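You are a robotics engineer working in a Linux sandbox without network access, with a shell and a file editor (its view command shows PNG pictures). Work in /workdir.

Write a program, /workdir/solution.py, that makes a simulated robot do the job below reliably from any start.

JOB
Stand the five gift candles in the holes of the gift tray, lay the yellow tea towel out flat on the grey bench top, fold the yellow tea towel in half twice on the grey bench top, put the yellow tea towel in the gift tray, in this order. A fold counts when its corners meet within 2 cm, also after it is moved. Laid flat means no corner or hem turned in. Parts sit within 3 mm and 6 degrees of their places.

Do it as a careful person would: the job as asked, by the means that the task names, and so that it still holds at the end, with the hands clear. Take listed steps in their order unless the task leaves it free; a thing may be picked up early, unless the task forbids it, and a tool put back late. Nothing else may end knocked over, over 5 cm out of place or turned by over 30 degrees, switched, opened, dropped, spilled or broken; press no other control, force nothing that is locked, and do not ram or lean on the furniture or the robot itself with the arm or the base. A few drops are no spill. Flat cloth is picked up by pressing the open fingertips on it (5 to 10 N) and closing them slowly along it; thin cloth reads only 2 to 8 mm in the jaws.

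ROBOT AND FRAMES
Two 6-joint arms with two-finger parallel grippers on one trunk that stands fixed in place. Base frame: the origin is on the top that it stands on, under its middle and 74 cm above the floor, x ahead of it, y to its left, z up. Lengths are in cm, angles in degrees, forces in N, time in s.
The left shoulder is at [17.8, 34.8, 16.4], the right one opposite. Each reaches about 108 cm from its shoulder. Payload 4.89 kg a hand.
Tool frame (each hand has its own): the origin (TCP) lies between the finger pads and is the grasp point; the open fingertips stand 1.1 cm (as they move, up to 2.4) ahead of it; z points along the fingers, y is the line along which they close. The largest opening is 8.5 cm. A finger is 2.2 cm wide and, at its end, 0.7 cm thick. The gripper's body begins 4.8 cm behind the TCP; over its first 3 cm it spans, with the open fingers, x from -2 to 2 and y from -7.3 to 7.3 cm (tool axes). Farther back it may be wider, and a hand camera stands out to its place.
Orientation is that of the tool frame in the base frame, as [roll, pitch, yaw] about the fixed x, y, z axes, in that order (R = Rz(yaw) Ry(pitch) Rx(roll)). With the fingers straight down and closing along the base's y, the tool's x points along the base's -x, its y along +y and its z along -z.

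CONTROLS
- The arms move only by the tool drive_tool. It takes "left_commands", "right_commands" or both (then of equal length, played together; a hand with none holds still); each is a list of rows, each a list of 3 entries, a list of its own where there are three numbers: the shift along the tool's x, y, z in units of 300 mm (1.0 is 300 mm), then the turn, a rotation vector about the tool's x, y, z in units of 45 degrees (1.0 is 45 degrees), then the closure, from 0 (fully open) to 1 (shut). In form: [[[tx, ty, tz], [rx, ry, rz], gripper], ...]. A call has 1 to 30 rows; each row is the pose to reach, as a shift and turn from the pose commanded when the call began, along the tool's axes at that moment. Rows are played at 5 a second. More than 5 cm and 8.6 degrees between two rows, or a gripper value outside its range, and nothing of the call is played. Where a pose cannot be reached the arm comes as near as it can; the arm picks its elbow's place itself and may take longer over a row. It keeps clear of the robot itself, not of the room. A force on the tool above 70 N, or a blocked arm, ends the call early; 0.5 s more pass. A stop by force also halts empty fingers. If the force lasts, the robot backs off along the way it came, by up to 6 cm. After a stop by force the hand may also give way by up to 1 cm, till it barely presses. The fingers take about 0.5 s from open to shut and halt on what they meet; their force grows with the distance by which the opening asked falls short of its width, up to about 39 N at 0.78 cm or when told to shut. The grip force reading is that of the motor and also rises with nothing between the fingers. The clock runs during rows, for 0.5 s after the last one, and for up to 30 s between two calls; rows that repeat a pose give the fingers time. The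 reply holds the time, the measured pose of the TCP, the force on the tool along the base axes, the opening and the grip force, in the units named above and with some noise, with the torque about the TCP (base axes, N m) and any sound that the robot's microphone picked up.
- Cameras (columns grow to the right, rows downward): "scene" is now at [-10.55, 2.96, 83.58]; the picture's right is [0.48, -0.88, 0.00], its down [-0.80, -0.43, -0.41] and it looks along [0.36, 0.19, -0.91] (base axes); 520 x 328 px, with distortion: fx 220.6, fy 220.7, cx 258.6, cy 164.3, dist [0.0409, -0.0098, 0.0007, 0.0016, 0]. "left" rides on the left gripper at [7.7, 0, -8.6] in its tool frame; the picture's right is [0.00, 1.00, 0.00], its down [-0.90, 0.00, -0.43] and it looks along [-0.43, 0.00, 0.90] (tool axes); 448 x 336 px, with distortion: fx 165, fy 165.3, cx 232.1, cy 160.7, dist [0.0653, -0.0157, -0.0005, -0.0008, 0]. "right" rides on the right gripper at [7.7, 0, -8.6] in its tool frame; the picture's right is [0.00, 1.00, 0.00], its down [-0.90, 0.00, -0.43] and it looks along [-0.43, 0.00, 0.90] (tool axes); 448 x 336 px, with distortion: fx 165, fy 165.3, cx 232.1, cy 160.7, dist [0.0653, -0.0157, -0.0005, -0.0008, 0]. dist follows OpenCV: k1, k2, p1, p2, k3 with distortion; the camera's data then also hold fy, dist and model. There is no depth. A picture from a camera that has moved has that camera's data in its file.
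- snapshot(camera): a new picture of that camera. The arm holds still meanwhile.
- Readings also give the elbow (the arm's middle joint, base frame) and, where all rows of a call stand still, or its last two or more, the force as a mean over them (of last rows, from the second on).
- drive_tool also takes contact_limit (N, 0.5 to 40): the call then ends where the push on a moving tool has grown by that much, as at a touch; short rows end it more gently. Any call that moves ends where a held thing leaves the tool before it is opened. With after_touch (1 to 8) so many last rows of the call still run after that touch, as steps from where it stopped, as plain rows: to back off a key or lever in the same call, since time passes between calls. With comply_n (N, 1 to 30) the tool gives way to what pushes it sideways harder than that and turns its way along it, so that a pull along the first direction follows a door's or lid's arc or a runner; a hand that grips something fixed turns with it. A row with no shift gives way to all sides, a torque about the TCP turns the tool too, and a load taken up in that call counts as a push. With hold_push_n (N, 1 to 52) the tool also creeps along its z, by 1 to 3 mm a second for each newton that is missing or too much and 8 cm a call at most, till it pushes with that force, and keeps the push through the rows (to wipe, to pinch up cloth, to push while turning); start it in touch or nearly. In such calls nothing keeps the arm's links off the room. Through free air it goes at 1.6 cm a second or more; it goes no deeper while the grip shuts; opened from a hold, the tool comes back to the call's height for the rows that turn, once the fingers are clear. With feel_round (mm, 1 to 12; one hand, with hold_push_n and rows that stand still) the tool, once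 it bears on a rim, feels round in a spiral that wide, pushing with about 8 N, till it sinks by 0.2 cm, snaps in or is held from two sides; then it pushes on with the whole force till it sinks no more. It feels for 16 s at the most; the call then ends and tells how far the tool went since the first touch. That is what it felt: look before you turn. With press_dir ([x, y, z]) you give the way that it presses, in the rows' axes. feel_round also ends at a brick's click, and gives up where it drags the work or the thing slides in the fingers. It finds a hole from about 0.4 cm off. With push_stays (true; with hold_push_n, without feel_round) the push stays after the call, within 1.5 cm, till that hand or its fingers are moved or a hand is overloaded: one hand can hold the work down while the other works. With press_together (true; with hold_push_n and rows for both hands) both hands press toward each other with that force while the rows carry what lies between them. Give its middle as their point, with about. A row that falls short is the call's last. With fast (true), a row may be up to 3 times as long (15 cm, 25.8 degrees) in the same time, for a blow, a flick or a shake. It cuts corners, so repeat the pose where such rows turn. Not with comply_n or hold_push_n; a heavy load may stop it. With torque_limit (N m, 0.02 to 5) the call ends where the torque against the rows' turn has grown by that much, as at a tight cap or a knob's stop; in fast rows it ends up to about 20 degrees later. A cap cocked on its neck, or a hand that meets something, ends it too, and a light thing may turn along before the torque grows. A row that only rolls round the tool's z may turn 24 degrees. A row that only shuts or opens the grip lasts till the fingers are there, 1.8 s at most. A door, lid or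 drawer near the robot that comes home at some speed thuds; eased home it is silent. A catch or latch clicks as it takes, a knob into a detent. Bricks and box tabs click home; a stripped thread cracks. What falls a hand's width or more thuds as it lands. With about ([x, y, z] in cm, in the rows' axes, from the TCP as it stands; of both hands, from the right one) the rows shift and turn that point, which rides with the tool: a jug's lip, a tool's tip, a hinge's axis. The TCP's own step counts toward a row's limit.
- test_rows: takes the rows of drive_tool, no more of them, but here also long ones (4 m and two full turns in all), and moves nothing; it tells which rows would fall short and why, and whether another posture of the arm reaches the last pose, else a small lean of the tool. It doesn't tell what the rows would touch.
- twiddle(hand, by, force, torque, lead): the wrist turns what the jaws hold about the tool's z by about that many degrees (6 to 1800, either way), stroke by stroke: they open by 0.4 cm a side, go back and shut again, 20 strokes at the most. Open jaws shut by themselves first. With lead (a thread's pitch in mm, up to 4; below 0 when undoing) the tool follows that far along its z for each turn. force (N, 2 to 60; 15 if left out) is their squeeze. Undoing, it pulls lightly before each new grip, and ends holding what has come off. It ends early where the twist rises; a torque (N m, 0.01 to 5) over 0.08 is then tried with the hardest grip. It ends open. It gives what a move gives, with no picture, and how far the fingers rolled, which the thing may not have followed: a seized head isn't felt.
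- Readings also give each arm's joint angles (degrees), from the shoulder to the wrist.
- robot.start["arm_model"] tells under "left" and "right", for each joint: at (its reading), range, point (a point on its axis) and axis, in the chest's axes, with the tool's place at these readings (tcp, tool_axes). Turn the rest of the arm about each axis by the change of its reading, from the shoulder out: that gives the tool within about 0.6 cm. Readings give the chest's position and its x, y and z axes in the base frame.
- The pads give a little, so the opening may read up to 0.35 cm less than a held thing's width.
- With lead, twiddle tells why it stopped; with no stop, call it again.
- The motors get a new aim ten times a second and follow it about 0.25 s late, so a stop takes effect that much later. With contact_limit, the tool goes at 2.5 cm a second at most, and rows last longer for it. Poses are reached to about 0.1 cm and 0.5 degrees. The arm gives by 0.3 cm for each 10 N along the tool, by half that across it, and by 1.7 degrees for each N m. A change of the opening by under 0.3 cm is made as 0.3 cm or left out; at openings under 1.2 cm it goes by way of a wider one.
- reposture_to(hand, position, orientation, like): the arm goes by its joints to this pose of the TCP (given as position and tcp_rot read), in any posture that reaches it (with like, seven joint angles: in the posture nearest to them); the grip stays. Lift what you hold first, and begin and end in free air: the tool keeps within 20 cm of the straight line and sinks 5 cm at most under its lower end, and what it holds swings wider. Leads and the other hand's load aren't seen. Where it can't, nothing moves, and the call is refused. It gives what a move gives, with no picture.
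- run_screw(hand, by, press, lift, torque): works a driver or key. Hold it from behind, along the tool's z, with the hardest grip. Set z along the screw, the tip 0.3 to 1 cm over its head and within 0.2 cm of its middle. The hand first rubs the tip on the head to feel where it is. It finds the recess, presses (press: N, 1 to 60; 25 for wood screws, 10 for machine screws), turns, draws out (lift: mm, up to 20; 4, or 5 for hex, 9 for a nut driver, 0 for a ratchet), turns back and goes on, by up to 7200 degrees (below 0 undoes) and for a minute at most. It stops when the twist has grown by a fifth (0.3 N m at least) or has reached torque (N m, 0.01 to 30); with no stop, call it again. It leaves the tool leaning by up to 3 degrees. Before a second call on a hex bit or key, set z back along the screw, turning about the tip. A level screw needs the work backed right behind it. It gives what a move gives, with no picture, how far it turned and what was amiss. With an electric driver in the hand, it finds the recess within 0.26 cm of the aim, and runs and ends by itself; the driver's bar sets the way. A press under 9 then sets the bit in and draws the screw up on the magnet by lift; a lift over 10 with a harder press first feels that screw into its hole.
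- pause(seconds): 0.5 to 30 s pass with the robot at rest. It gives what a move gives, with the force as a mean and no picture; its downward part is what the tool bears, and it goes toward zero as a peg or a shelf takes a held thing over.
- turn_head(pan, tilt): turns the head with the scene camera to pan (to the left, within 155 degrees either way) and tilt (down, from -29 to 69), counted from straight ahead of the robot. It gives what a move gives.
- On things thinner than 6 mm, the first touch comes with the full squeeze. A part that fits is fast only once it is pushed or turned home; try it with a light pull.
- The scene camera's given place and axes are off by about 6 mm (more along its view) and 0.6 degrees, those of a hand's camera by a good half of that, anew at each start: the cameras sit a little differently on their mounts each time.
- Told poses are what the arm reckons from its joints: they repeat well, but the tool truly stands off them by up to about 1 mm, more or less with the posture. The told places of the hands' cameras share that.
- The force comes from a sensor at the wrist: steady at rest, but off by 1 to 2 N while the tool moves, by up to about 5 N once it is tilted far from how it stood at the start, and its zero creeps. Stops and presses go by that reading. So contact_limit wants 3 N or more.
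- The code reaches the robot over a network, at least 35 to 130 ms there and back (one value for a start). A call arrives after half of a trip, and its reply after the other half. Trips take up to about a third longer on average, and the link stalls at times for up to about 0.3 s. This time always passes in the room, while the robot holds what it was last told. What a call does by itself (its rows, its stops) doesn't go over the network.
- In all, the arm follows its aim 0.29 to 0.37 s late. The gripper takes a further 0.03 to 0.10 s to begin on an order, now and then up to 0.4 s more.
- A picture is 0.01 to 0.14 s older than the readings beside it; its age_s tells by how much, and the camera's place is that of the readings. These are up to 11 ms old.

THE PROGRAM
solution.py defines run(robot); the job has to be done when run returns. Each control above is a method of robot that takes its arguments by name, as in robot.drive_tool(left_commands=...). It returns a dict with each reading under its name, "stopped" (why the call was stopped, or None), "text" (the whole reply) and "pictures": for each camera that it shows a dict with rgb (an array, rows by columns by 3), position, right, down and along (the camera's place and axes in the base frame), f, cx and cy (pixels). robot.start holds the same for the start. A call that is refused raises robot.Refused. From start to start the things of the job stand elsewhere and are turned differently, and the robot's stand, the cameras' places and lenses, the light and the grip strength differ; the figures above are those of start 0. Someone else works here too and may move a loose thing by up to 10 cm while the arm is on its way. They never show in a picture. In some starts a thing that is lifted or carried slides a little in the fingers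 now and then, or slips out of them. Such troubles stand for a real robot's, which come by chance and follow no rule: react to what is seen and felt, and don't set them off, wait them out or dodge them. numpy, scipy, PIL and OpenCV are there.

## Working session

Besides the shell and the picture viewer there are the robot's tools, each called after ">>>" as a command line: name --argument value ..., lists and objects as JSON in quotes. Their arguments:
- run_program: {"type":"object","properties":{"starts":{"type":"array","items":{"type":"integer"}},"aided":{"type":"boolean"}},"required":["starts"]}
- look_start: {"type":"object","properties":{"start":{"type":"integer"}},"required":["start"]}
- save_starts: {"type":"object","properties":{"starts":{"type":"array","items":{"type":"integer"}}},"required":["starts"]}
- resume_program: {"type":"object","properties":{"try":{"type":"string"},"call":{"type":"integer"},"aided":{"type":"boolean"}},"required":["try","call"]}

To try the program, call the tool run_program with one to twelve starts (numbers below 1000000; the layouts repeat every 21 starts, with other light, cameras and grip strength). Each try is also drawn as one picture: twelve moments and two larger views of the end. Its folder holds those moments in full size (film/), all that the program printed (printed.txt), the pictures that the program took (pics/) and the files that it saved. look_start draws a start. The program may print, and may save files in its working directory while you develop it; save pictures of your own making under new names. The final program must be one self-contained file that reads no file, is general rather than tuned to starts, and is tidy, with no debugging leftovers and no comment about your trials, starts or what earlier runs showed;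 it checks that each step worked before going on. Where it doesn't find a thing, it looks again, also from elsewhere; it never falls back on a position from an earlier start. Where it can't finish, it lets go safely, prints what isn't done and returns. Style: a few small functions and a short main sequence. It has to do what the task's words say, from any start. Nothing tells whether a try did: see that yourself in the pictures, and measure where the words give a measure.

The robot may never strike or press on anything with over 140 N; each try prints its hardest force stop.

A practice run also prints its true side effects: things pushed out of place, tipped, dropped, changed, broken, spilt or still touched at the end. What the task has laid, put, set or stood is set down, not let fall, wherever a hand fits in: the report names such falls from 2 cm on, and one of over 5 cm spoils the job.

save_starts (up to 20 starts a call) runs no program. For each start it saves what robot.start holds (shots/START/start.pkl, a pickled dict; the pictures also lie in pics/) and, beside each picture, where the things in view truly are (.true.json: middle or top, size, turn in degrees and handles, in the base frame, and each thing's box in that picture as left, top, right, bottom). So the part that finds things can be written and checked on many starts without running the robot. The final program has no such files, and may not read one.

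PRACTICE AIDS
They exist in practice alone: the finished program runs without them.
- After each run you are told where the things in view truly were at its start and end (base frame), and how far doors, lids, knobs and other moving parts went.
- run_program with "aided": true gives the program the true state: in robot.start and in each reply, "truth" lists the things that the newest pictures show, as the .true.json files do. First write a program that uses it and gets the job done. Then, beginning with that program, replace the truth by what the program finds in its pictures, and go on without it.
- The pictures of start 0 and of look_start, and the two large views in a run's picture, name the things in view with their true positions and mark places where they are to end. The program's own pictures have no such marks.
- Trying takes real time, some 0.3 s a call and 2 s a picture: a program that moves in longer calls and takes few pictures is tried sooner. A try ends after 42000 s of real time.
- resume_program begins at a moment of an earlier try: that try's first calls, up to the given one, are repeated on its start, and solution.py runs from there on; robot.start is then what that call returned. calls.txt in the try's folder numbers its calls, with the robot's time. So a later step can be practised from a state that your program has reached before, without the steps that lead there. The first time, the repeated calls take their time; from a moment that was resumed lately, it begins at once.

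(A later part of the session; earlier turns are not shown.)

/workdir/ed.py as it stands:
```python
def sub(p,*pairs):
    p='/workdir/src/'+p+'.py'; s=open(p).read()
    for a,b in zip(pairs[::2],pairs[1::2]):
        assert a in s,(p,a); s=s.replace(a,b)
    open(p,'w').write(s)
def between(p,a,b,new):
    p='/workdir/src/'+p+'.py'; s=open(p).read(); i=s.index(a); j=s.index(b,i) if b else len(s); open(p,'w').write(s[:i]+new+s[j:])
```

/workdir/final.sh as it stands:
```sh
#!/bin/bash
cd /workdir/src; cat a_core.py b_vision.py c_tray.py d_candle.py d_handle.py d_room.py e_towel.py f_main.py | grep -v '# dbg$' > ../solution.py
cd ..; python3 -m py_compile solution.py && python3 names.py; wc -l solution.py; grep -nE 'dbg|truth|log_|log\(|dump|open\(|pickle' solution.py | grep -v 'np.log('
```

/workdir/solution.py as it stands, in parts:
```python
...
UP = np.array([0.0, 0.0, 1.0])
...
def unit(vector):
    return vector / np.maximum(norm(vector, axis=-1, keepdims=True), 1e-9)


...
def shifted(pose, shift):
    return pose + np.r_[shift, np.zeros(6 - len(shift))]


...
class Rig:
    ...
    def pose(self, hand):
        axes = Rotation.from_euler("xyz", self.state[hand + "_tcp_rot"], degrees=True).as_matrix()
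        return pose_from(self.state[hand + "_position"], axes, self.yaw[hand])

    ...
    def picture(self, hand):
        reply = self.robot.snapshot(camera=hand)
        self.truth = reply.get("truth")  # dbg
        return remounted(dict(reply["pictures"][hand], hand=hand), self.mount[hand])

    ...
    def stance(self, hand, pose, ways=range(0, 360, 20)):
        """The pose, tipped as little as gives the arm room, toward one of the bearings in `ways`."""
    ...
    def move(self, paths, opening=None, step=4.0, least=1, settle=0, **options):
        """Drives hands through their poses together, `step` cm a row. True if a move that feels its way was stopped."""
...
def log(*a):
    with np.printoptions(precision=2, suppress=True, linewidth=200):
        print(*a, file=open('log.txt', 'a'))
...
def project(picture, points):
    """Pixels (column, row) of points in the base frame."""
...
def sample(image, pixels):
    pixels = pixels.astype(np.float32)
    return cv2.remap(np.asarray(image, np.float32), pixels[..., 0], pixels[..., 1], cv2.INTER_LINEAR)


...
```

```bash
cd /workdir; ./final.sh; wc -l solution.py; awk 'length>130' solution.py | wc -l; sed -n '/---- the tray\|---.*tray/,/---- seeing the towel/p' solution.py | head -620
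```

```text
undefined set()
unused set()
1351 solution.py
1351 solution.py
3
# ---------------------------------------------------------------- seeing the tray

TRAY_HALF, TRAY_HEIGHT, TRAY_FLOOR = np.array([15.0, 16.0]), 3.0, 0.5
FLOOR_MIDDLE, FLOOR_HALF = np.array([-2.9, 0.0]), np.array([11.5, 15.4])
HOLE_RADIUS = 2.05
HOLES = np.array([[11.5, 6.2 * k, 2.0] for k in range(-2, 3)])    # rims, in the tray's own frame
RING = np.insert(heading(np.arange(0, 360, 10)).T, 2, 0, axis=1)


class Tray:
    def __init__(self, middle, yaw):
        self.middle, self.yaw = np.array(middle[:2], float), yaw
        self.axes = Rotation.from_euler("z", yaw, degrees=True).as_matrix()
        self.holes = self.points(HOLES)

    def points(self, local):
        return np.asarray(local, float) @ self.axes.T + np.r_[self.middle, 0]

    def local(self, points):
        return (points[..., :2] - self.middle) @ self.axes[:2, :2]

    def box(self, middle=0.0, half=TRAY_HALF):
        """Points on the tray's bottom and top, or on a part of them."""
        return self.points(list(itertools.product(*np.linspace(middle - half, middle + half, 9).T, (0, TRAY_HEIGHT))))

    def is_at(self, other, within=2.0):
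        return norm(self.box() - other.box(), axis=1).max() < within

    def distance(self, points):
        """How far points are beside the tray."""
        return norm(np.maximum(abs(self.local(points)) - TRAY_HALF, 0), axis=-1)

    def clearance(self, points):
        """How far points are from the tray's floor, strip and walls."""
        local = self.local(points)
        to_strip = np.maximum(FLOOR_MIDDLE[0] + FLOOR_HALF[0] - local[..., 0], points[..., 2] - HOLES[0, 2])
        to_walls = np.maximum((TRAY_HALF - 0.6 - abs(local)).min(-1), points[..., 2] - TRAY_HEIGHT)
        return np.maximum(np.minimum.reduce([points[..., 2] - TRAY_FLOOR, to_strip, to_walls]), self.distance(points))


def find_hole(picture, guess):
    """The middle of a hole's rim near the guess, and whether it is plain to see."""
    for step in (0.3, 0.08, 0.02):
        places = guess + step * np.array(list(itertools.product(range(-4, 5), range(-4, 5), [0])))
        inside, outside = (sample(picture["rgb"], project(picture, places[:, None] + (HOLE_RADIUS + more) * RING)) + 1
                           for more in (-0.2, 0.2))
        red = np.median(outside, axis=1, keepdims=True)
        unlike = np.minimum(norm(np.array([inside, outside]) - red, axis=-1) / norm(red, axis=-1), 0.4).mean(-1)
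        best = np.argmax(unlike[0] - unlike[1])
        guess = places[best]
    return guess, unlike[0, best] - unlike[1, best] > 0.05 and redness(red[best, 0]) > 0.25


def redness(rgb):
    return np.log(rgb + 6) @ [1, -2, 1]


def outline_contrast(picture, tray, band):
    """How much more like wood the picture is just inside the tray's outline than just outside it."""
    normals = np.repeat([[1, 0], [-1, 0], [0, 1], [0, -1]], 25, axis=0)
    edge = TRAY_HALF * (normals + normals[:, ::-1] * np.tile(np.linspace(-0.96, 0.96, 25), 4)[:, None])
    eye = tray.local(picture["position"])
    heights = TRAY_HEIGHT * (np.sum((eye - edge) * normals, 1) < 0)
    points = tray.points([np.c_[edge + more * normals, heights] for more in (-band, band)])
    inside, outside = np.log(sample(picture["rgb"], project(picture, points)) + 6) @ [2, 0, -1]
    return np.tanh(inside - outside).mean()


def find_tray(picture):
    """The tray: roughly from its red strip, then from its outline."""
    view = TopView(picture, HOLES[0, 2])
    red = (redness(view.rgb) > 0.4) & (view.rgb[..., 0] > 1.5 * view.rgb[..., 1]) & (abs(view.xy[..., 1] - 20) < 50)
    labels, count = ndimage.label(cv2.dilate(red.astype(np.uint8), disc(3 * view.SCALE)))
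    if not count:
        raise Failed("the tray is not in view")
    middle, size, angle = cv2.minAreaRect(view.xy[red & (labels == np.bincount(labels[red]).argmax())].astype(np.float32))
    yaws = angle + (90 if size[0] > size[1] else 0) + np.array([0, 180])
    trays = [Tray(middle - HOLES[0, 0] * heading(yaw), wrap(yaw)) for yaw in yaws]
    picture = dict(picture, rgb=picture["rgb"].astype(np.float32))
    for step in (1, 0.3, 0.1, 0.03):
        trays = [max((Tray(tray.middle + step * np.array(change[:2]), tray.yaw + 2 * step * change[2]) for tray in trays
                      for change in itertools.product(range(-3, 4), repeat=3)),
                     key=lambda tray: outline_contrast(picture, tray, max(step, 0.45)))]
    if outline_contrast(picture, trays[0], 1) < 0.25:
        raise Failed("the tray is not in view")
    return trays[0]


def fit_holes(tray, pictures, free, mounts=0):
    """The tray, and the errors of so many hand cameras' mounts, that agree best with the free holes seen."""
    seen = [(picture, k, project(picture, place)) for picture in pictures for k in free
            for place, plain in [find_hole(picture, tray.holes[k])] if plain]

    def unpack(change):
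        return Tray(tray.middle + change[:2], tray.yaw + change[2]), dict(zip(HANDS, change[3:].reshape(-1, 6)))

    def misses(change):
        moved, mount = unpack(change)
        pixels = [project(remounted(picture, mount.get(picture["hand"], np.zeros(6))), moved.holes[k]) - pixel
                  for picture, k, pixel in seen]
        return np.concatenate([change[:3], change[3:] / 0.3, np.ravel(pixels) / 0.3])

    return unpack(optimize.least_squares(misses, np.zeros(3 + 6 * mounts), loss="cauchy", f_scale=2).x)


def locate_tray(rig):
    """The tray and the picture that shows it; looks from several places if need be."""
    for xy, height in (((31, 20), 44), ((38, 10), 55), ((26, 28), 55)):
        picture = look_at(rig, "left", xy, height)
        with contextlib.suppress(Failed):
            return find_tray(picture), picture
    raise Failed("the tray can't be found")


def calibrate(rig):
    """Finds how the hand cameras sit on their mounts, from views of the holes; gives the tray."""
    park(rig, "right")
    tray, overview = locate_tray(rig)
    pictures = [overview] + [look_at(rig, "left", tray.holes[2], 30, yaw) for yaw in (0, -70, 60)]
    travel(rig, {"left": pose_at((45, 58), 25)})
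    pictures += [look_at(rig, "right", tray.holes[2], height, yaw) for height, yaw in ((32, -80), (32, -10))]
    pictures.append(look_at(rig, "right", (32, 0), 54))
    tray, rig.mount = fit_holes(tray, pictures, range(len(HOLES)), mounts=2)
    return tray


# ---------------------------------------------------------------- seeing the candles

CANDLE_RADIUS, CANDLE_HALF = 1.9, 2.6
GLOW = 0.3          # pixels by which a bright edge seems to stand out
RANDOM = np.random.default_rng(0)


class Candle:
    """A candle's middle, its axis toward the wick, and how well the pictures bear that out."""

    def __init__(self, middle, axis, score=0.0):
        self.middle, self.axis, self.score = middle, axis, score
        self.tilt = np.degrees(np.arccos(np.clip(axis[2], -1, 1)))

    def clearance(self, points):
        along = (points - self.middle) @ self.axis
        across = norm(points - self.middle - along[..., None] * self.axis, axis=-1)
        to_wick = np.maximum(across - 1.1, abs(along - CANDLE_HALF) - 1.2)
        return np.minimum(np.maximum(across - CANDLE_RADIUS, abs(along) - CANDLE_HALF), to_wick)

    def tries(self, tried):
        """The holds of the earlier tries at this place."""
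        return [hold for place, hold in tried if norm(place - self.middle) < 2]


def with_wax(picture, tray):
    """Adds layers to the picture: its colours against the bench's on a log scale, and how like wax each pixel is."""
    logs = np.log(cv2.GaussianBlur(picture["rgb"], (0, 0), 0.6) + 1.0)
    balanced = logs - np.log(TopView(picture).bench_colour())
    red, green, blue = np.moveaxis(balanced, -1, 0)
    yellow = green - blue
    cream = yellow + 0.5 * green
    grey = (cream < 0.45) & (red - green < 0.1) & (green < 0.52)
    lamplight = cv2.dilate(cv2.erode(grey * cv2.blur(cream, (3, 3)), disc(17)), np.ones((61, 61))).clip(0.06)
    not_bench, not_board = (cream - lamplight - 0.1) / 0.1, (0.08 - red + green + 0.6 * yellow.clip(0)) / 0.08
    not_yellow, not_green = (0.38 - yellow - 0.25 * green.clip(0)) / 0.1, (logs @ [1, -1, 0] + 0.25) / 0.1
    wax = np.minimum.reduce([not_bench, not_board, not_yellow, not_green])
    in_tray = filled_hull(wax.shape, project(picture, tray.box(FLOOR_MIDDLE, FLOOR_HALF)))
    wood = np.median([0.5, *(red - blue)[in_tray & (green > 0)]])
    wax[in_tray] = ((wood - 0.16 - red + blue) / 0.14)[in_tray]
    wax = np.maximum(wax, (picture["rgb"].min(-1) - 240.0) / 15)    # overexposed wax has lost its colour
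    return dict(picture, layers=np.dstack([balanced, np.clip(0.5 + wax, 0, 1)]).astype(np.float32))


def candle_edges(eye, middles, axes, grow):
    """For each cylinder, points on its outline as seen from the eye, then on the near rim of its visible end."""
    radius, half = CANDLE_RADIUS + grow, CANDLE_HALF + grow
    ahead = np.sum((eye - middles) * axes, -1, keepdims=True)
    across = eye - middles - ahead * axes
    tangent = np.arccos(np.minimum(radius / norm(across, axis=-1, keepdims=True), 1))
    spread, ones = np.linspace(-0.9, 0.9, 10), np.ones((len(middles), 10))
    near_arc, far_arc = tangent * spread, np.pi + (np.pi - tangent) * spread
    angle = np.hstack([tangent * ones, -tangent * ones, near_arc, np.where(abs(ahead) > half, far_arc, near_arc), near_arc])
    along = np.sign(ahead) * np.hstack([half * spread * ones] * 2 + [-half * ones, half * ones, (CANDLE_HALF - grow) * ones])
    around = np.cos(angle)[..., None] * unit(across)[:, None] + np.sin(angle)[..., None] * np.cross(axes, unit(across))[:, None]
    return middles[:, None] + along[..., None] * axes[:, None] + radius * around


def candle_scores(picture, middles, axes, band=1.2):
    eye = picture["position"]
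    inside, outside = (sample(picture["layers"], project(picture, candle_edges(eye, middles, axes, grow)))
                       for grow in np.add(GLOW, (-band, band)) * norm(middles[0] - eye) / picture["f"])
    step = np.tanh(norm((inside - outside)[..., :3], axis=-1) / 0.8) * (0.3 + 0.7 * inside[..., 3])
    return (step.mean(1) + (inside - outside)[:, :40, 3].mean(1)) / 2


def refine(pictures, place, floor, axis, turn):
    """The cylinder near the place whose edges agree best with the pictures; its axis is varied by `turn`."""
    tries = np.r_[place, axis] + RANDOM.normal(size=(400, 6)) * np.r_[0.7, 0.7, 0.7, turn]
    for band in (3.5, 3, 2.5, 2, 1.7, 1.4, 1.4, 1.4):
        tries[:, 3:] = unit(tries[:, 3:])
        tries[:, 2] = tries[:, 2].clip(floor + CANDLE_HALF * abs(tries[:, 5]) + CANDLE_RADIUS * norm(tries[:, 3:5], axis=1))
        scores = np.mean([candle_scores(picture, tries[:, :3], tries[:, 3:], band) for picture in pictures], axis=0)
        best = tries[np.argsort(-scores)[:16]]
        best[:, 3:] *= np.sign(best[:, 3:] @ best[0, 3:])[:, None]
        tries = best.repeat(9, 0) + RANDOM.multivariate_normal(np.zeros(6), 0.7 * np.cov(best.T), 144)
    return Candle(best[:5, :3].mean(0), unit(best[:5, 3:].mean(0)), scores.max())


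def fit_candle(pictures, tray, place):
    """The candle near the place: upright, lying or, if that fits clearly better, leaning."""
    in_tray = tray.distance(place) == 0
    fits = [refine(pictures, place, TRAY_FLOOR * in_tray, axis, turn) for axis, turn in ((UP, (0, 0, 0)), (0 * UP, (1, 1, 0)))]
    for plain in fits[:2]:
        fits.append(refine(pictures, plain.middle, TRAY_FLOOR * in_tray, plain.axis, (0.6, 0.6, 0.6)))
        fits[-1].score -= 0.13 if 7 < fits[-1].tilt < 80 or 100 < fits[-1].tilt < 173 else 1
    best = max(fits, key=lambda candle: candle.score)
    return Candle(best.middle, best.axis, best.score * (1.5 if in_tray else 1))    # its sides hardly show against wood


def wick_evidence(picture, middle, axis):
    """How plainly a short thin line stands out from this end of the candle."""
    sight = unit(picture["position"] - middle - CANDLE_HALF * axis)
    lines = middle + (CANDLE_HALF + np.linspace(0.3, 1.9, 17))[:, None, None] * axis
    shade = sample(picture["layers"][..., 1], project(picture, lines + np.outer(np.linspace(-0.5, 0.5, 11), unit(np.cross(sight, axis)))))
    wick, beyond = (np.sqrt(np.max(np.median(part[:, 3:-3] - part[:, :-6], 0) * np.median(part[:, 3:-3] - part[:, 6:], 0)).clip(0))
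                    for part in (shade[:6], shade[-6:]))
    return max(wick - beyond, 0) * (-0.3 < sight @ axis < 0.87)


def wick_up(pictures, candle):
    """The candle with its axis toward the wick."""
    ends = [sum(wick_evidence(picture, candle.middle, axis) for picture in pictures) + 0.1 * axis[2]
            for axis in (candle.axis, -candle.axis)]
    return Candle(candle.middle, candle.axis * (1 if ends[0] > ends[1] else -1), candle.score)


def is_filled(pictures, hole):
    """Whether at least two pictures show a candle's pale top right above this hole."""
    top = np.r_[hole[:2], TRAY_FLOOR + 2 * CANDLE_HALF] + 1.3 * RING[None]
    return sum(np.quantile(sample(picture["layers"][..., 2], project(picture, top)), 0.25) > 0.2 for picture in pictures) > 1


def standing_in_tray(place):
    return Candle(np.r_[place[:2], TRAY_FLOOR + CANDLE_HALF], UP)


def find_loose(pictures, tray, seated, tried):
    """The candles other than the seated ones."""
    grid = np.moveaxis(np.mgrid[4:BENCH_FRONT:0.5, -15:70:0.5, 2:3.6:0.75], 0, -1).reshape(-1, 510, 3)
    blobs = [np.subtract(*(cv2.GaussianBlur(picture["layers"][..., 3], (0, 0), size) for size in (3, 12))).clip(0)
             for picture in pictures]
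    waxy = np.sort([sample(blob, project(picture, grid)) for blob, picture in zip(blobs, pictures)], axis=0)[-2:].prod(0)
    candles = []
    for _ in range(30):
        if waxy.max() < 0.05:
            break
        seed = grid.reshape(-1, 3)[waxy.argmax()]
        candle = fit_candle(pictures, tray, seed)
        waxy[(norm(grid - seed, axis=-1) < 2.5) | (candle.clearance(grid) < 1.6)] = 0
        if min(tray.clearance(candle.middle), candle.middle[2]) > 1.3 and candle.score > 0.35:
            candles.append(candle)
    loose = []
    for candle in sorted(candles, key=lambda candle: 0.1 * len(candle.tries(tried)) - candle.score):
        if all(norm(candle.middle - other.middle) > 3.2 for other in seated + loose):
            loose.append(candle)
    return loose[:len(HOLES) - len(seated)]


# ---------------------------------------------------------------- moving the candles

GRASP_PLAY, RELEASE_PLAY = 2.4, 1.4
# A hold is the slant of the fingers to the candle's axis, and how far from its middle toward the wick they close.
# In the holds BY_ENDS they close on its two end faces, short of the wick.
BY_ENDS = [(90, None), (-90, None)]
HOLDS = [*itertools.product((0, 15, -15), [1.1]), *itertools.product((30, -30, 45, -45, 53, -53), [1.5]),
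         *itertools.product((70, -70, 90, -90, 115, -115, 135, -135), (0, 1.4, -1.4)), *BY_ENDS]


def held_width(hold):
    return 2 * (CANDLE_HALF if hold in BY_ENDS else CANDLE_RADIUS)


def hand_points(widths):
    """Points on the gripper, at these openings, and on its camera, in the tool's frame."""
    fingers = [(x, side * (width / 2 + out), finger_reach(width) - back)
               for width in widths for side in (-1, 1) for x in (-1.1, 0, 1.1)
               for out, back in ((0, 0), (0.8, 0), (1, 1.8), (1.7, 3.6), (3.1, 5.1))]
    sections = [(0, 2, 2, -4.8), (0, 2.2, 7, -7), (0, 3.8, 3, -8.3), (0, 3.8, 3, -10), (0, 4.5, 4, -14),
                (7.7, 1.5, 1, -8.4), (8.3, 2, 4, -9.8)]
    return np.array(fingers + [(x + side * thick, y, z) for x, thick, wide, z in sections
                               for side in (-1, 1) for y in np.linspace(-wide, wide, wide + 2)])


def backed_off(pose):
    return shifted(pose, 7 * unit(UP - tool_axes(pose)[:, 2]))


def best_pose(rig, candle, hold, obstacles, play):
    """The best pose that gives this hold on a candle, and how good it is."""
    level = unit(np.cross(candle.axis + (1e-3, 0, 0), UP))
    easy_yaw = bearing(candle.middle - rig.base["left"]) + 25
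    hand = hand_points(held_width(hold) + np.linspace(0, play, 3))
    options = [(-np.inf, None)]
    for across in Rotation.from_rotvec(np.outer(range(0, 360, 12), candle.axis), degrees=True).apply(level):
        along = -heading(hold[0]) @ [candle.axis, np.cross(across, candle.axis)]
        if along[2] > -0.55:
            continue
        if hold in BY_ENDS:
            across, offset = np.sign(hold[0]) * candle.axis, -2.4 * along
        else:
            offset = hold[1] * candle.axis - 1.5 * along
        axes = np.array([np.cross(across, along), across, along]).T
        pose = pose_from(candle.middle + offset, axes, easy_yaw)
        points = pose[:3] + hand @ axes.T
        clear = min([points[:, 2].min()] + [thing.clearance(points).min() for thing in obstacles])
        room = min(rig.margin("left", pose), rig.margin("left", backed_off(pose))) if clear > 0.1 else 0
        if room > 0.2 and abs(pose[5] - easy_yaw) < 155:
            crowding = np.max(np.minimum(abs(points[:, 1] - 30) - 29, 13 - points[:, 2])).clip(0)
            ease = min(clear, 0.8) + min(room, 3) / 3 - 0.15 * crowding - 2 * abs(across[2]) - 2 * along[2]
            options.append((ease - abs(pose[5] - easy_yaw) / 500, pose))
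    return max(options, key=lambda option: option[0])


def best_setting(rig, tray, filled, hold, others, into_hole=True):
    """Where a candle in this hold is best put: in a hole, else upright or else lying on the tray's floor."""
    spots = [tray.points([*FLOOR_MIDDLE, 0])[:2] + shift for shift in ((3, 0), (-3, -4), (-3, 4))]
    candles = others + [standing_in_tray(hole) for hole in tray.holes[filled]]
    if abs(hold[0]) > 60:
        goals = [(-6, Candle(np.r_[xy, TRAY_FLOOR + CANDLE_RADIUS], np.r_[heading(way), 0])) for xy in spots for way in (0, 50)]
    else:
        goals = [(-3, standing_in_tray(xy)) for xy in spots] + [(0, standing_in_tray(xy)) for xy in tray.holes if into_hole]
    options = [(-np.inf, None, None)]
    for worth, goal in goals:
        if all(other.clearance(goal.middle) > CANDLE_HALF + 0.5 for other in candles):
            ease, pose = best_pose(rig, goal, hold, [tray, *candles], RELEASE_PLAY)
            options.append((worth + ease - 2 * (hold in BY_ENDS), pose, goal))
    return max(options, key=lambda option: option[0])


def plan_grasp(rig, tray, filled, loose, choice, tried):
    """The candle of the choice to move next, its hold and the pose for it; earlier tries count against them."""
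    settings = {hold: best_setting(rig, tray, filled, hold, [c for c in loose if c not in choice])[0] for hold in HOLDS}
    obstacles = [tray, *loose, *map(standing_in_tray, tray.holes[filled])]
    options = [(-np.inf, choice[len(tried) % len(choice)], None, None)]
    for candle, hold in itertools.product(choice, HOLDS):
        ease, pose = best_pose(rig, candle, hold, [thing for thing in obstacles if thing is not candle], GRASP_PLAY)
        doubt = sum(1 + 2 * (earlier in (hold, (-hold[0], hold[1]))) for earlier in candle.tries(tried))
        options.append((ease + settings[hold] - doubt + 20 * min(candle.score, 0.65), candle, hold, pose))
    return max(options, key=lambda option: option[0])[1:]


def survey_holes(rig):
    """The tray, which of its holes are filled, and the pictures that show it."""
    tray, overview = locate_tray(rig)
    pictures = [overview, look_at(rig, "left", (24, 46), 44, -80), look_at(rig, "left", (34, 44), 47)]
    pictures = [with_wax(picture, tray) for picture in pictures]
    return tray, np.array([is_filled(pictures, hole) for hole in tray.holes]), pictures


def survey_candles(rig, tried):
    """The tray, which of its holes are filled, and the other candles."""
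    tray, filled, pictures = survey_holes(rig)
    if not filled.all():
        close = look_at(rig, "left", tray.holes[~filled].mean(0), 30)
        tray = fit_holes(tray, [pictures[0], close], np.flatnonzero(~filled))[0]
    return tray, filled, find_loose(pictures, tray, [standing_in_tray(hole) for hole in tray.holes[filled]], tried)


def inspect(rig, tray, candle):
    """The candle as seen from close by."""
    pictures = [with_wax(look_at(rig, "left", np.clip(candle.middle[:2], (17, -5), 56) + shift, 26), tray)
                for shift in ((-5, -8), (-5, 8), (6, 0))]
    seen = wick_up(pictures, fit_candle(pictures, tray, candle.middle))
    if seen.score < 0.42:
        raise Failed("the candle is not where it seemed to be")
    return seen


def check_held(rig, hold):
    if abs(rig.width("left") - held_width(hold)) > 0.3:
        raise Failed("the candle is not in the fingers")


def pick_candle(rig, tray, candle, hold, pose):
    travel(rig, {"left": backed_off(pose)}, held_width(hold) + GRASP_PLAY)
    score = candle_scores(with_wax(rig.picture("left"), tray), candle.middle[None], candle.axis[None], 4)[0]
    if score < 0.2 * candle.score:
        raise Failed("the candle has been moved")
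    if rig.move({"left": pose}, step=0.5, contact_limit=8):
        raise Failed("the way to the candle is blocked")
    rig.move({"left": pose}, 0, least=4, settle=1)
    check_held(rig, hold)
    rig.move({"left": backed_off(pose)}, step=1.5)
    check_held(rig, hold)


def lower_candle(rig, hold, pose):
    """Lowers the candle till it bears, and feels for the hole if that is on its rim. True if it got down."""
    travel(rig, {"left": shifted(pose, 6.5 * UP)})
    check_held(rig, hold)
    if not rig.move({"left": shifted(pose, 2.2 * UP)}, step=0.5, contact_limit=5):
        rig.move({"left": shifted(pose, -1.5 * UP)}, step=0.15, contact_limit=4)
    for search in ({}, {"feel_round": 6}):
        if 0.85 < rig.pose("left")[2] - pose[2] < 3:
            rig.move({"left": rig.pose("left")}, least=12, hold_push_n=6, press_dir=(-UP @ tool_axes(pose)).tolist(), **search)
    return rig.pose("left")[2] - pose[2] < 1.25


def set_candle(rig, tray, filled, hold, others):
    """Puts the candle in a hole; if it won't go in, also after a new look at the tray, on the tray's floor."""
    for into_hole in (True, True, False):
        _, pose, goal = best_setting(rig, tray, filled, hold, others, into_hole)
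        if pose is not None and lower_candle(rig, hold, pose):
            rig.move({"left": rig.pose("left")}, held_width(hold) + RELEASE_PLAY, settle=1)
            rig.move({"left": backed_off(rig.pose("left"))}, step=1.5)
            return
        if into_hole:
            tray = locate_tray(rig)[0]
    raise Failed("the candle does not get down")


def roll_clear(rig, tray, candle):
    """Rolls a candle that the fingers can't get round away from the tray's wall."""
    way = 2 * unit(tray.middle - candle.middle[:2]) * (-1 if tray.distance(candle.middle) else 1)
    pose = rig.stance("left", pose_at(candle.middle[:2] - way / 2, candle.middle[2] + 7, wrap(bearing(way), 180)))
    travel(rig, {"left": shifted(pose, -finger_reach(0) * tool_axes(pose)[:2, 2])}, 0)
    rig.move({"left": shifted(rig.pose("left"), -4 * UP)}, step=0.15, contact_limit=3)
    rig.move({"left": shifted(rig.pose("left"), np.r_[2 * way, -0.1])}, step=0.2, settle=3)
    rig.move({"left": shifted(rig.pose("left"), 4 * UP)}, step=0.5)


def move_a_candle(rig, tray, filled, loose, tried):
    candle = plan_grasp(rig, tray, filled, loose, loose, tried)[0]
    tried.append((candle.middle, None))
    loose.remove(candle)
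    candle = inspect(rig, tray, candle)
    _, hold, pose = plan_grasp(rig, tray, filled, loose, [candle], tried)
    if hold:
        tried[-1] = candle.middle, hold
        pick_candle(rig, tray, candle, hold, pose)
        set_candle(rig, tray, filled, hold, loose)
    elif len(candle.tries(tried)) > 1:
        roll_clear(rig, tray, candle)


def stand_candles(rig):
    """Fills the tray's holes; gives the tray."""
    tried = []
    park(rig, "right")
    for _ in range(24):
        try:
            tray, filled, loose = survey_candles(rig, tried)
            if filled.all():
                return tray
            if loose:
                move_a_candle(rig, tray, filled, loose, tried)
        except Failed as trouble:
            print("Looking at the candles anew:", trouble)
            let_go(rig, "left")
    raise Failed("not all candles stand in their holes")


# ---------------------------------------------------------------- making room for the towel

def wall_grips(rig, hand, tray, goal):
    """The grips on the tray's free walls that a hand can keep on the way to the goal, each as its first and last pose."""
    spots = [(-14.7, y, 90) for y in (-11, 0, 11)] + [(x, y, 0) for x in (-10, 2) for y in (-15.7, 15.7)]
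    for x, y, across in spots:
        yaws = wrap(tray.yaw + across, 180) + np.array([0, wrap(goal.yaw - tray.yaw)])
        for lean in (0, 20, -20):
            way = [pose_at(place.points([x, y, 0]), 4.1, yaw, lean * heading(yaw)) for place, yaw in zip((tray, goal), yaws)]
            if min(rig.margin(hand, at_height(pose, z)) for pose in way for z in (4, 10)) > 0.5:
                yield way
                break


def push_tray(rig, tray, goal):
    """Takes the tray by two walls and slides it."""
    pairs = list(itertools.product(*(wall_grips(rig, hand, tray, goal) for hand in HANDS)))
    if not pairs:
        raise Failed("the tray's walls are out of reach")
    ways = max(pairs, key=lambda ways: min(map(rig.apart, *ways)) + RANDOM.uniform(0, 4))
    starts, ends = (dict(zip(HANDS, poses)) for poses in zip(*ways))
    travel(rig, {hand: at_height(pose, 7) for hand, pose in starts.items()}, 2.6)
    if not rig.move(starts, step=0.5, contact_limit=6):
        rig.move(starts, 0, least=3)
        rig.move(ends, step=0.5, contact_limit=20)
        rig.grip(HANDS, 2.6)
    rig.move({hand: at_height(rig.pose(hand), 9) for hand in HANDS})


def slide_tray(rig, goal):
    """Brings the tray to the goal; gives where it then stands."""
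    for within in (1, 1.5, 2, 3):
        try:
            park(rig, "right")
            tray = locate_tray(rig)[0]
            if tray.is_at(goal, within):
                return tray
            push_tray(rig, tray, goal)
        except Failed as trouble:
            print("Taking the tray anew:", trouble)
            let_go(rig, *HANDS)
    raise Failed("the tray does not slide to its place")


def out_of_lane(tray):
    """The nearest place where the tray stands square and leaves room for the spread towel."""
    yaw = round(tray.yaw / 90) * 90
    return Tray((np.clip(tray.middle[0] + 3, 34, 37), 20 if yaw % 180 else 21), yaw)


# ---------------------------------------------------------------- seeing the towel
```

```bash
cd /workdir; awk 'length>128 {print FILENAME": "FNR": "length": "$0}' solution.py
```

```text
solution.py: 529: 138:     shade = sample(picture["layers"][..., 1], project(picture, lines + np.outer(np.linspace(-0.5, 0.5, 11), unit(np.cross(sight, axis)))))
solution.py: 530: 131:     wick, beyond = (np.sqrt(np.max(np.median(part[:, 3:-3] - part[:, :-6], 0) * np.median(part[:, 3:-3] - part[:, 6:], 0)).clip(0))
solution.py: 978: 134:     rig.move({hand: [shifted(rig.pose(hand), UP), rig.stance(hand, shifted(rig.pose(hand), 6 * UP))] for hand in paths}, 6.5, least=4)
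```

```bash
cd /workdir; PYTHONPATH=/workdir python3 - <<'E'
from ed import *
sub('d_candle','''    shade = sample(picture["layers"][..., 1], project(picture, lines + np.outer(np.linspace(-0.5, 0.5, 11), unit(np.cross(sight, axis)))))
    wick, beyond = (np.sqrt(np.max(np.median(part[:, 3:-3] - part[:, :-6], 0) * np.median(part[:, 3:-3] - part[:, 6:], 0)).clip(0))
                    for part in (shade[:6], shade[-6:]))
''','''    sideways = np.outer(np.linspace(-0.5, 0.5, 11), unit(np.cross(sight, axis)))
    shade = sample(picture["layers"][..., 1], project(picture, lines + sideways))
    steps = np.array([shade[:, 3:-3] - shade[:, :-6], shade[:, 3:-3] - shade[:, 6:]])
    wick, beyond = (np.sqrt(np.median(part, 1).prod(0).max().clip(0)) for part in (steps[:, :6], steps[:, -6:]))
''')
sub('e_towel','''    rig.move({hand: [shifted(rig.pose(hand), UP), rig.stance(hand, shifted(rig.pose(hand), 6 * UP))] for hand in paths}, 6.5, least=4)
''','''    rig.move({hand: [shifted(rig.pose(hand), UP), rig.stance(hand, shifted(rig.pose(hand), 6 * UP))] for hand in paths},
             6.5, least=4)
''')
import numpy as np
for _ in range(200):
    shade=np.random.rand(17,11).astype(np.float32)
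    a=[np.sqrt(np.max(np.median(part[:, 3:-3] - part[:, :-6], 0) * np.median(part[:, 3:-3] - part[:, 6:], 0)).clip(0)) for part in (shade[:6], shade[-6:])]
    steps = np.array([shade[:, 3:-3] - shade[:, :-6], shade[:, 3:-3] - shade[:, 6:]])
    b=[np.sqrt(np.median(part, 1).prod(0).max().clip(0)) for part in (steps[:, :6], steps[:, -6:])]
    assert np.allclose(a,b)
print('same')
E
./final.sh; cp solution.py bak/final_077.py; rm -rf bak/src_077; cp -r src bak/src_077; grep -c "dbg\|log(" solution.py; grep -n "log(" solution.py | grep -v "np.log"; sed -n '/^def corner_lift/,/^# ---/p;/^def pack_towel/,$p' solution.py
```

```text
same
undefined set()
unused set()
1353 solution.py
5
def corner_lift(rig, tray, towel):
    """About how high the far left corner stands: seen from beyond and low down, a raised corner looks blunt."""
    travel(rig, {"left": pose_at(towel.far[0] + 11 * heading(45), 4, 45, 60 * heading(45))})
    outline = Towel(rig.picture("left"), tray, towel.far[0]).outline
    park(rig, "left")
    along, tip, across = (max(outline @ heading(towel.skew + turn)) for turn in (0, 45, 90))
    return (along + across) / np.sqrt(2) - tip


# ---------------------------------------------------------------- folding the towel
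def pack_towel(rig, tray):
    for attempt, within in enumerate((0.85, 0.95, 1.2, 1.5)):
        try:
            if attempt:
                lift_out(rig)
            towel = spread_towel(rig, tray)
            if attempt < 2 and corner_lift(rig, tray, towel) > 0.6:     # it would end on top, and gape
                spread_once(rig, tray, towel)
                spread_towel(rig, tray)
            turn_folded(rig, fold(rig, tray, TOWEL_LENGTH, TOWEL_WIDTH, within + 0.75))
            fold(rig, tray, TOWEL_WIDTH, TOWEL_LENGTH / 2, within, CREEP)
            put_in_tray(rig, tray)
            return check_packed(rig, within + 0.25)
        except Failed as trouble:
            print("Starting over with the towel:", trouble)
            set_down(rig)
    raise Failed("the folded towel is not in the tray")


# ---------------------------------------------------------------- the job

def run(robot):
    rig = Rig(robot)
    to_do = ["stand the candles in the tray", "spread and fold the towel and lay it in the tray"]
    try:
        clear_tray(rig, calibrate(rig))
        home = stand_candles(rig)
        to_do = [to_do[1], "put the tray back"]
        try:
            pack_towel(rig, slide_tray(rig, out_of_lane(home)))
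            to_do.pop(0)
        finally:
            slide_tray(rig, home)
            to_do.pop()
        if not survey_holes(rig)[1].all():
            print("Not done: a candle seems no longer to stand in its hole.")
    except (Failed, robot.Refused) as trouble:
        let_go(rig, *HANDS)
        print(f"Not done: {'; '.join(to_do) or 'the last check'}. Reason: {trouble}")
```

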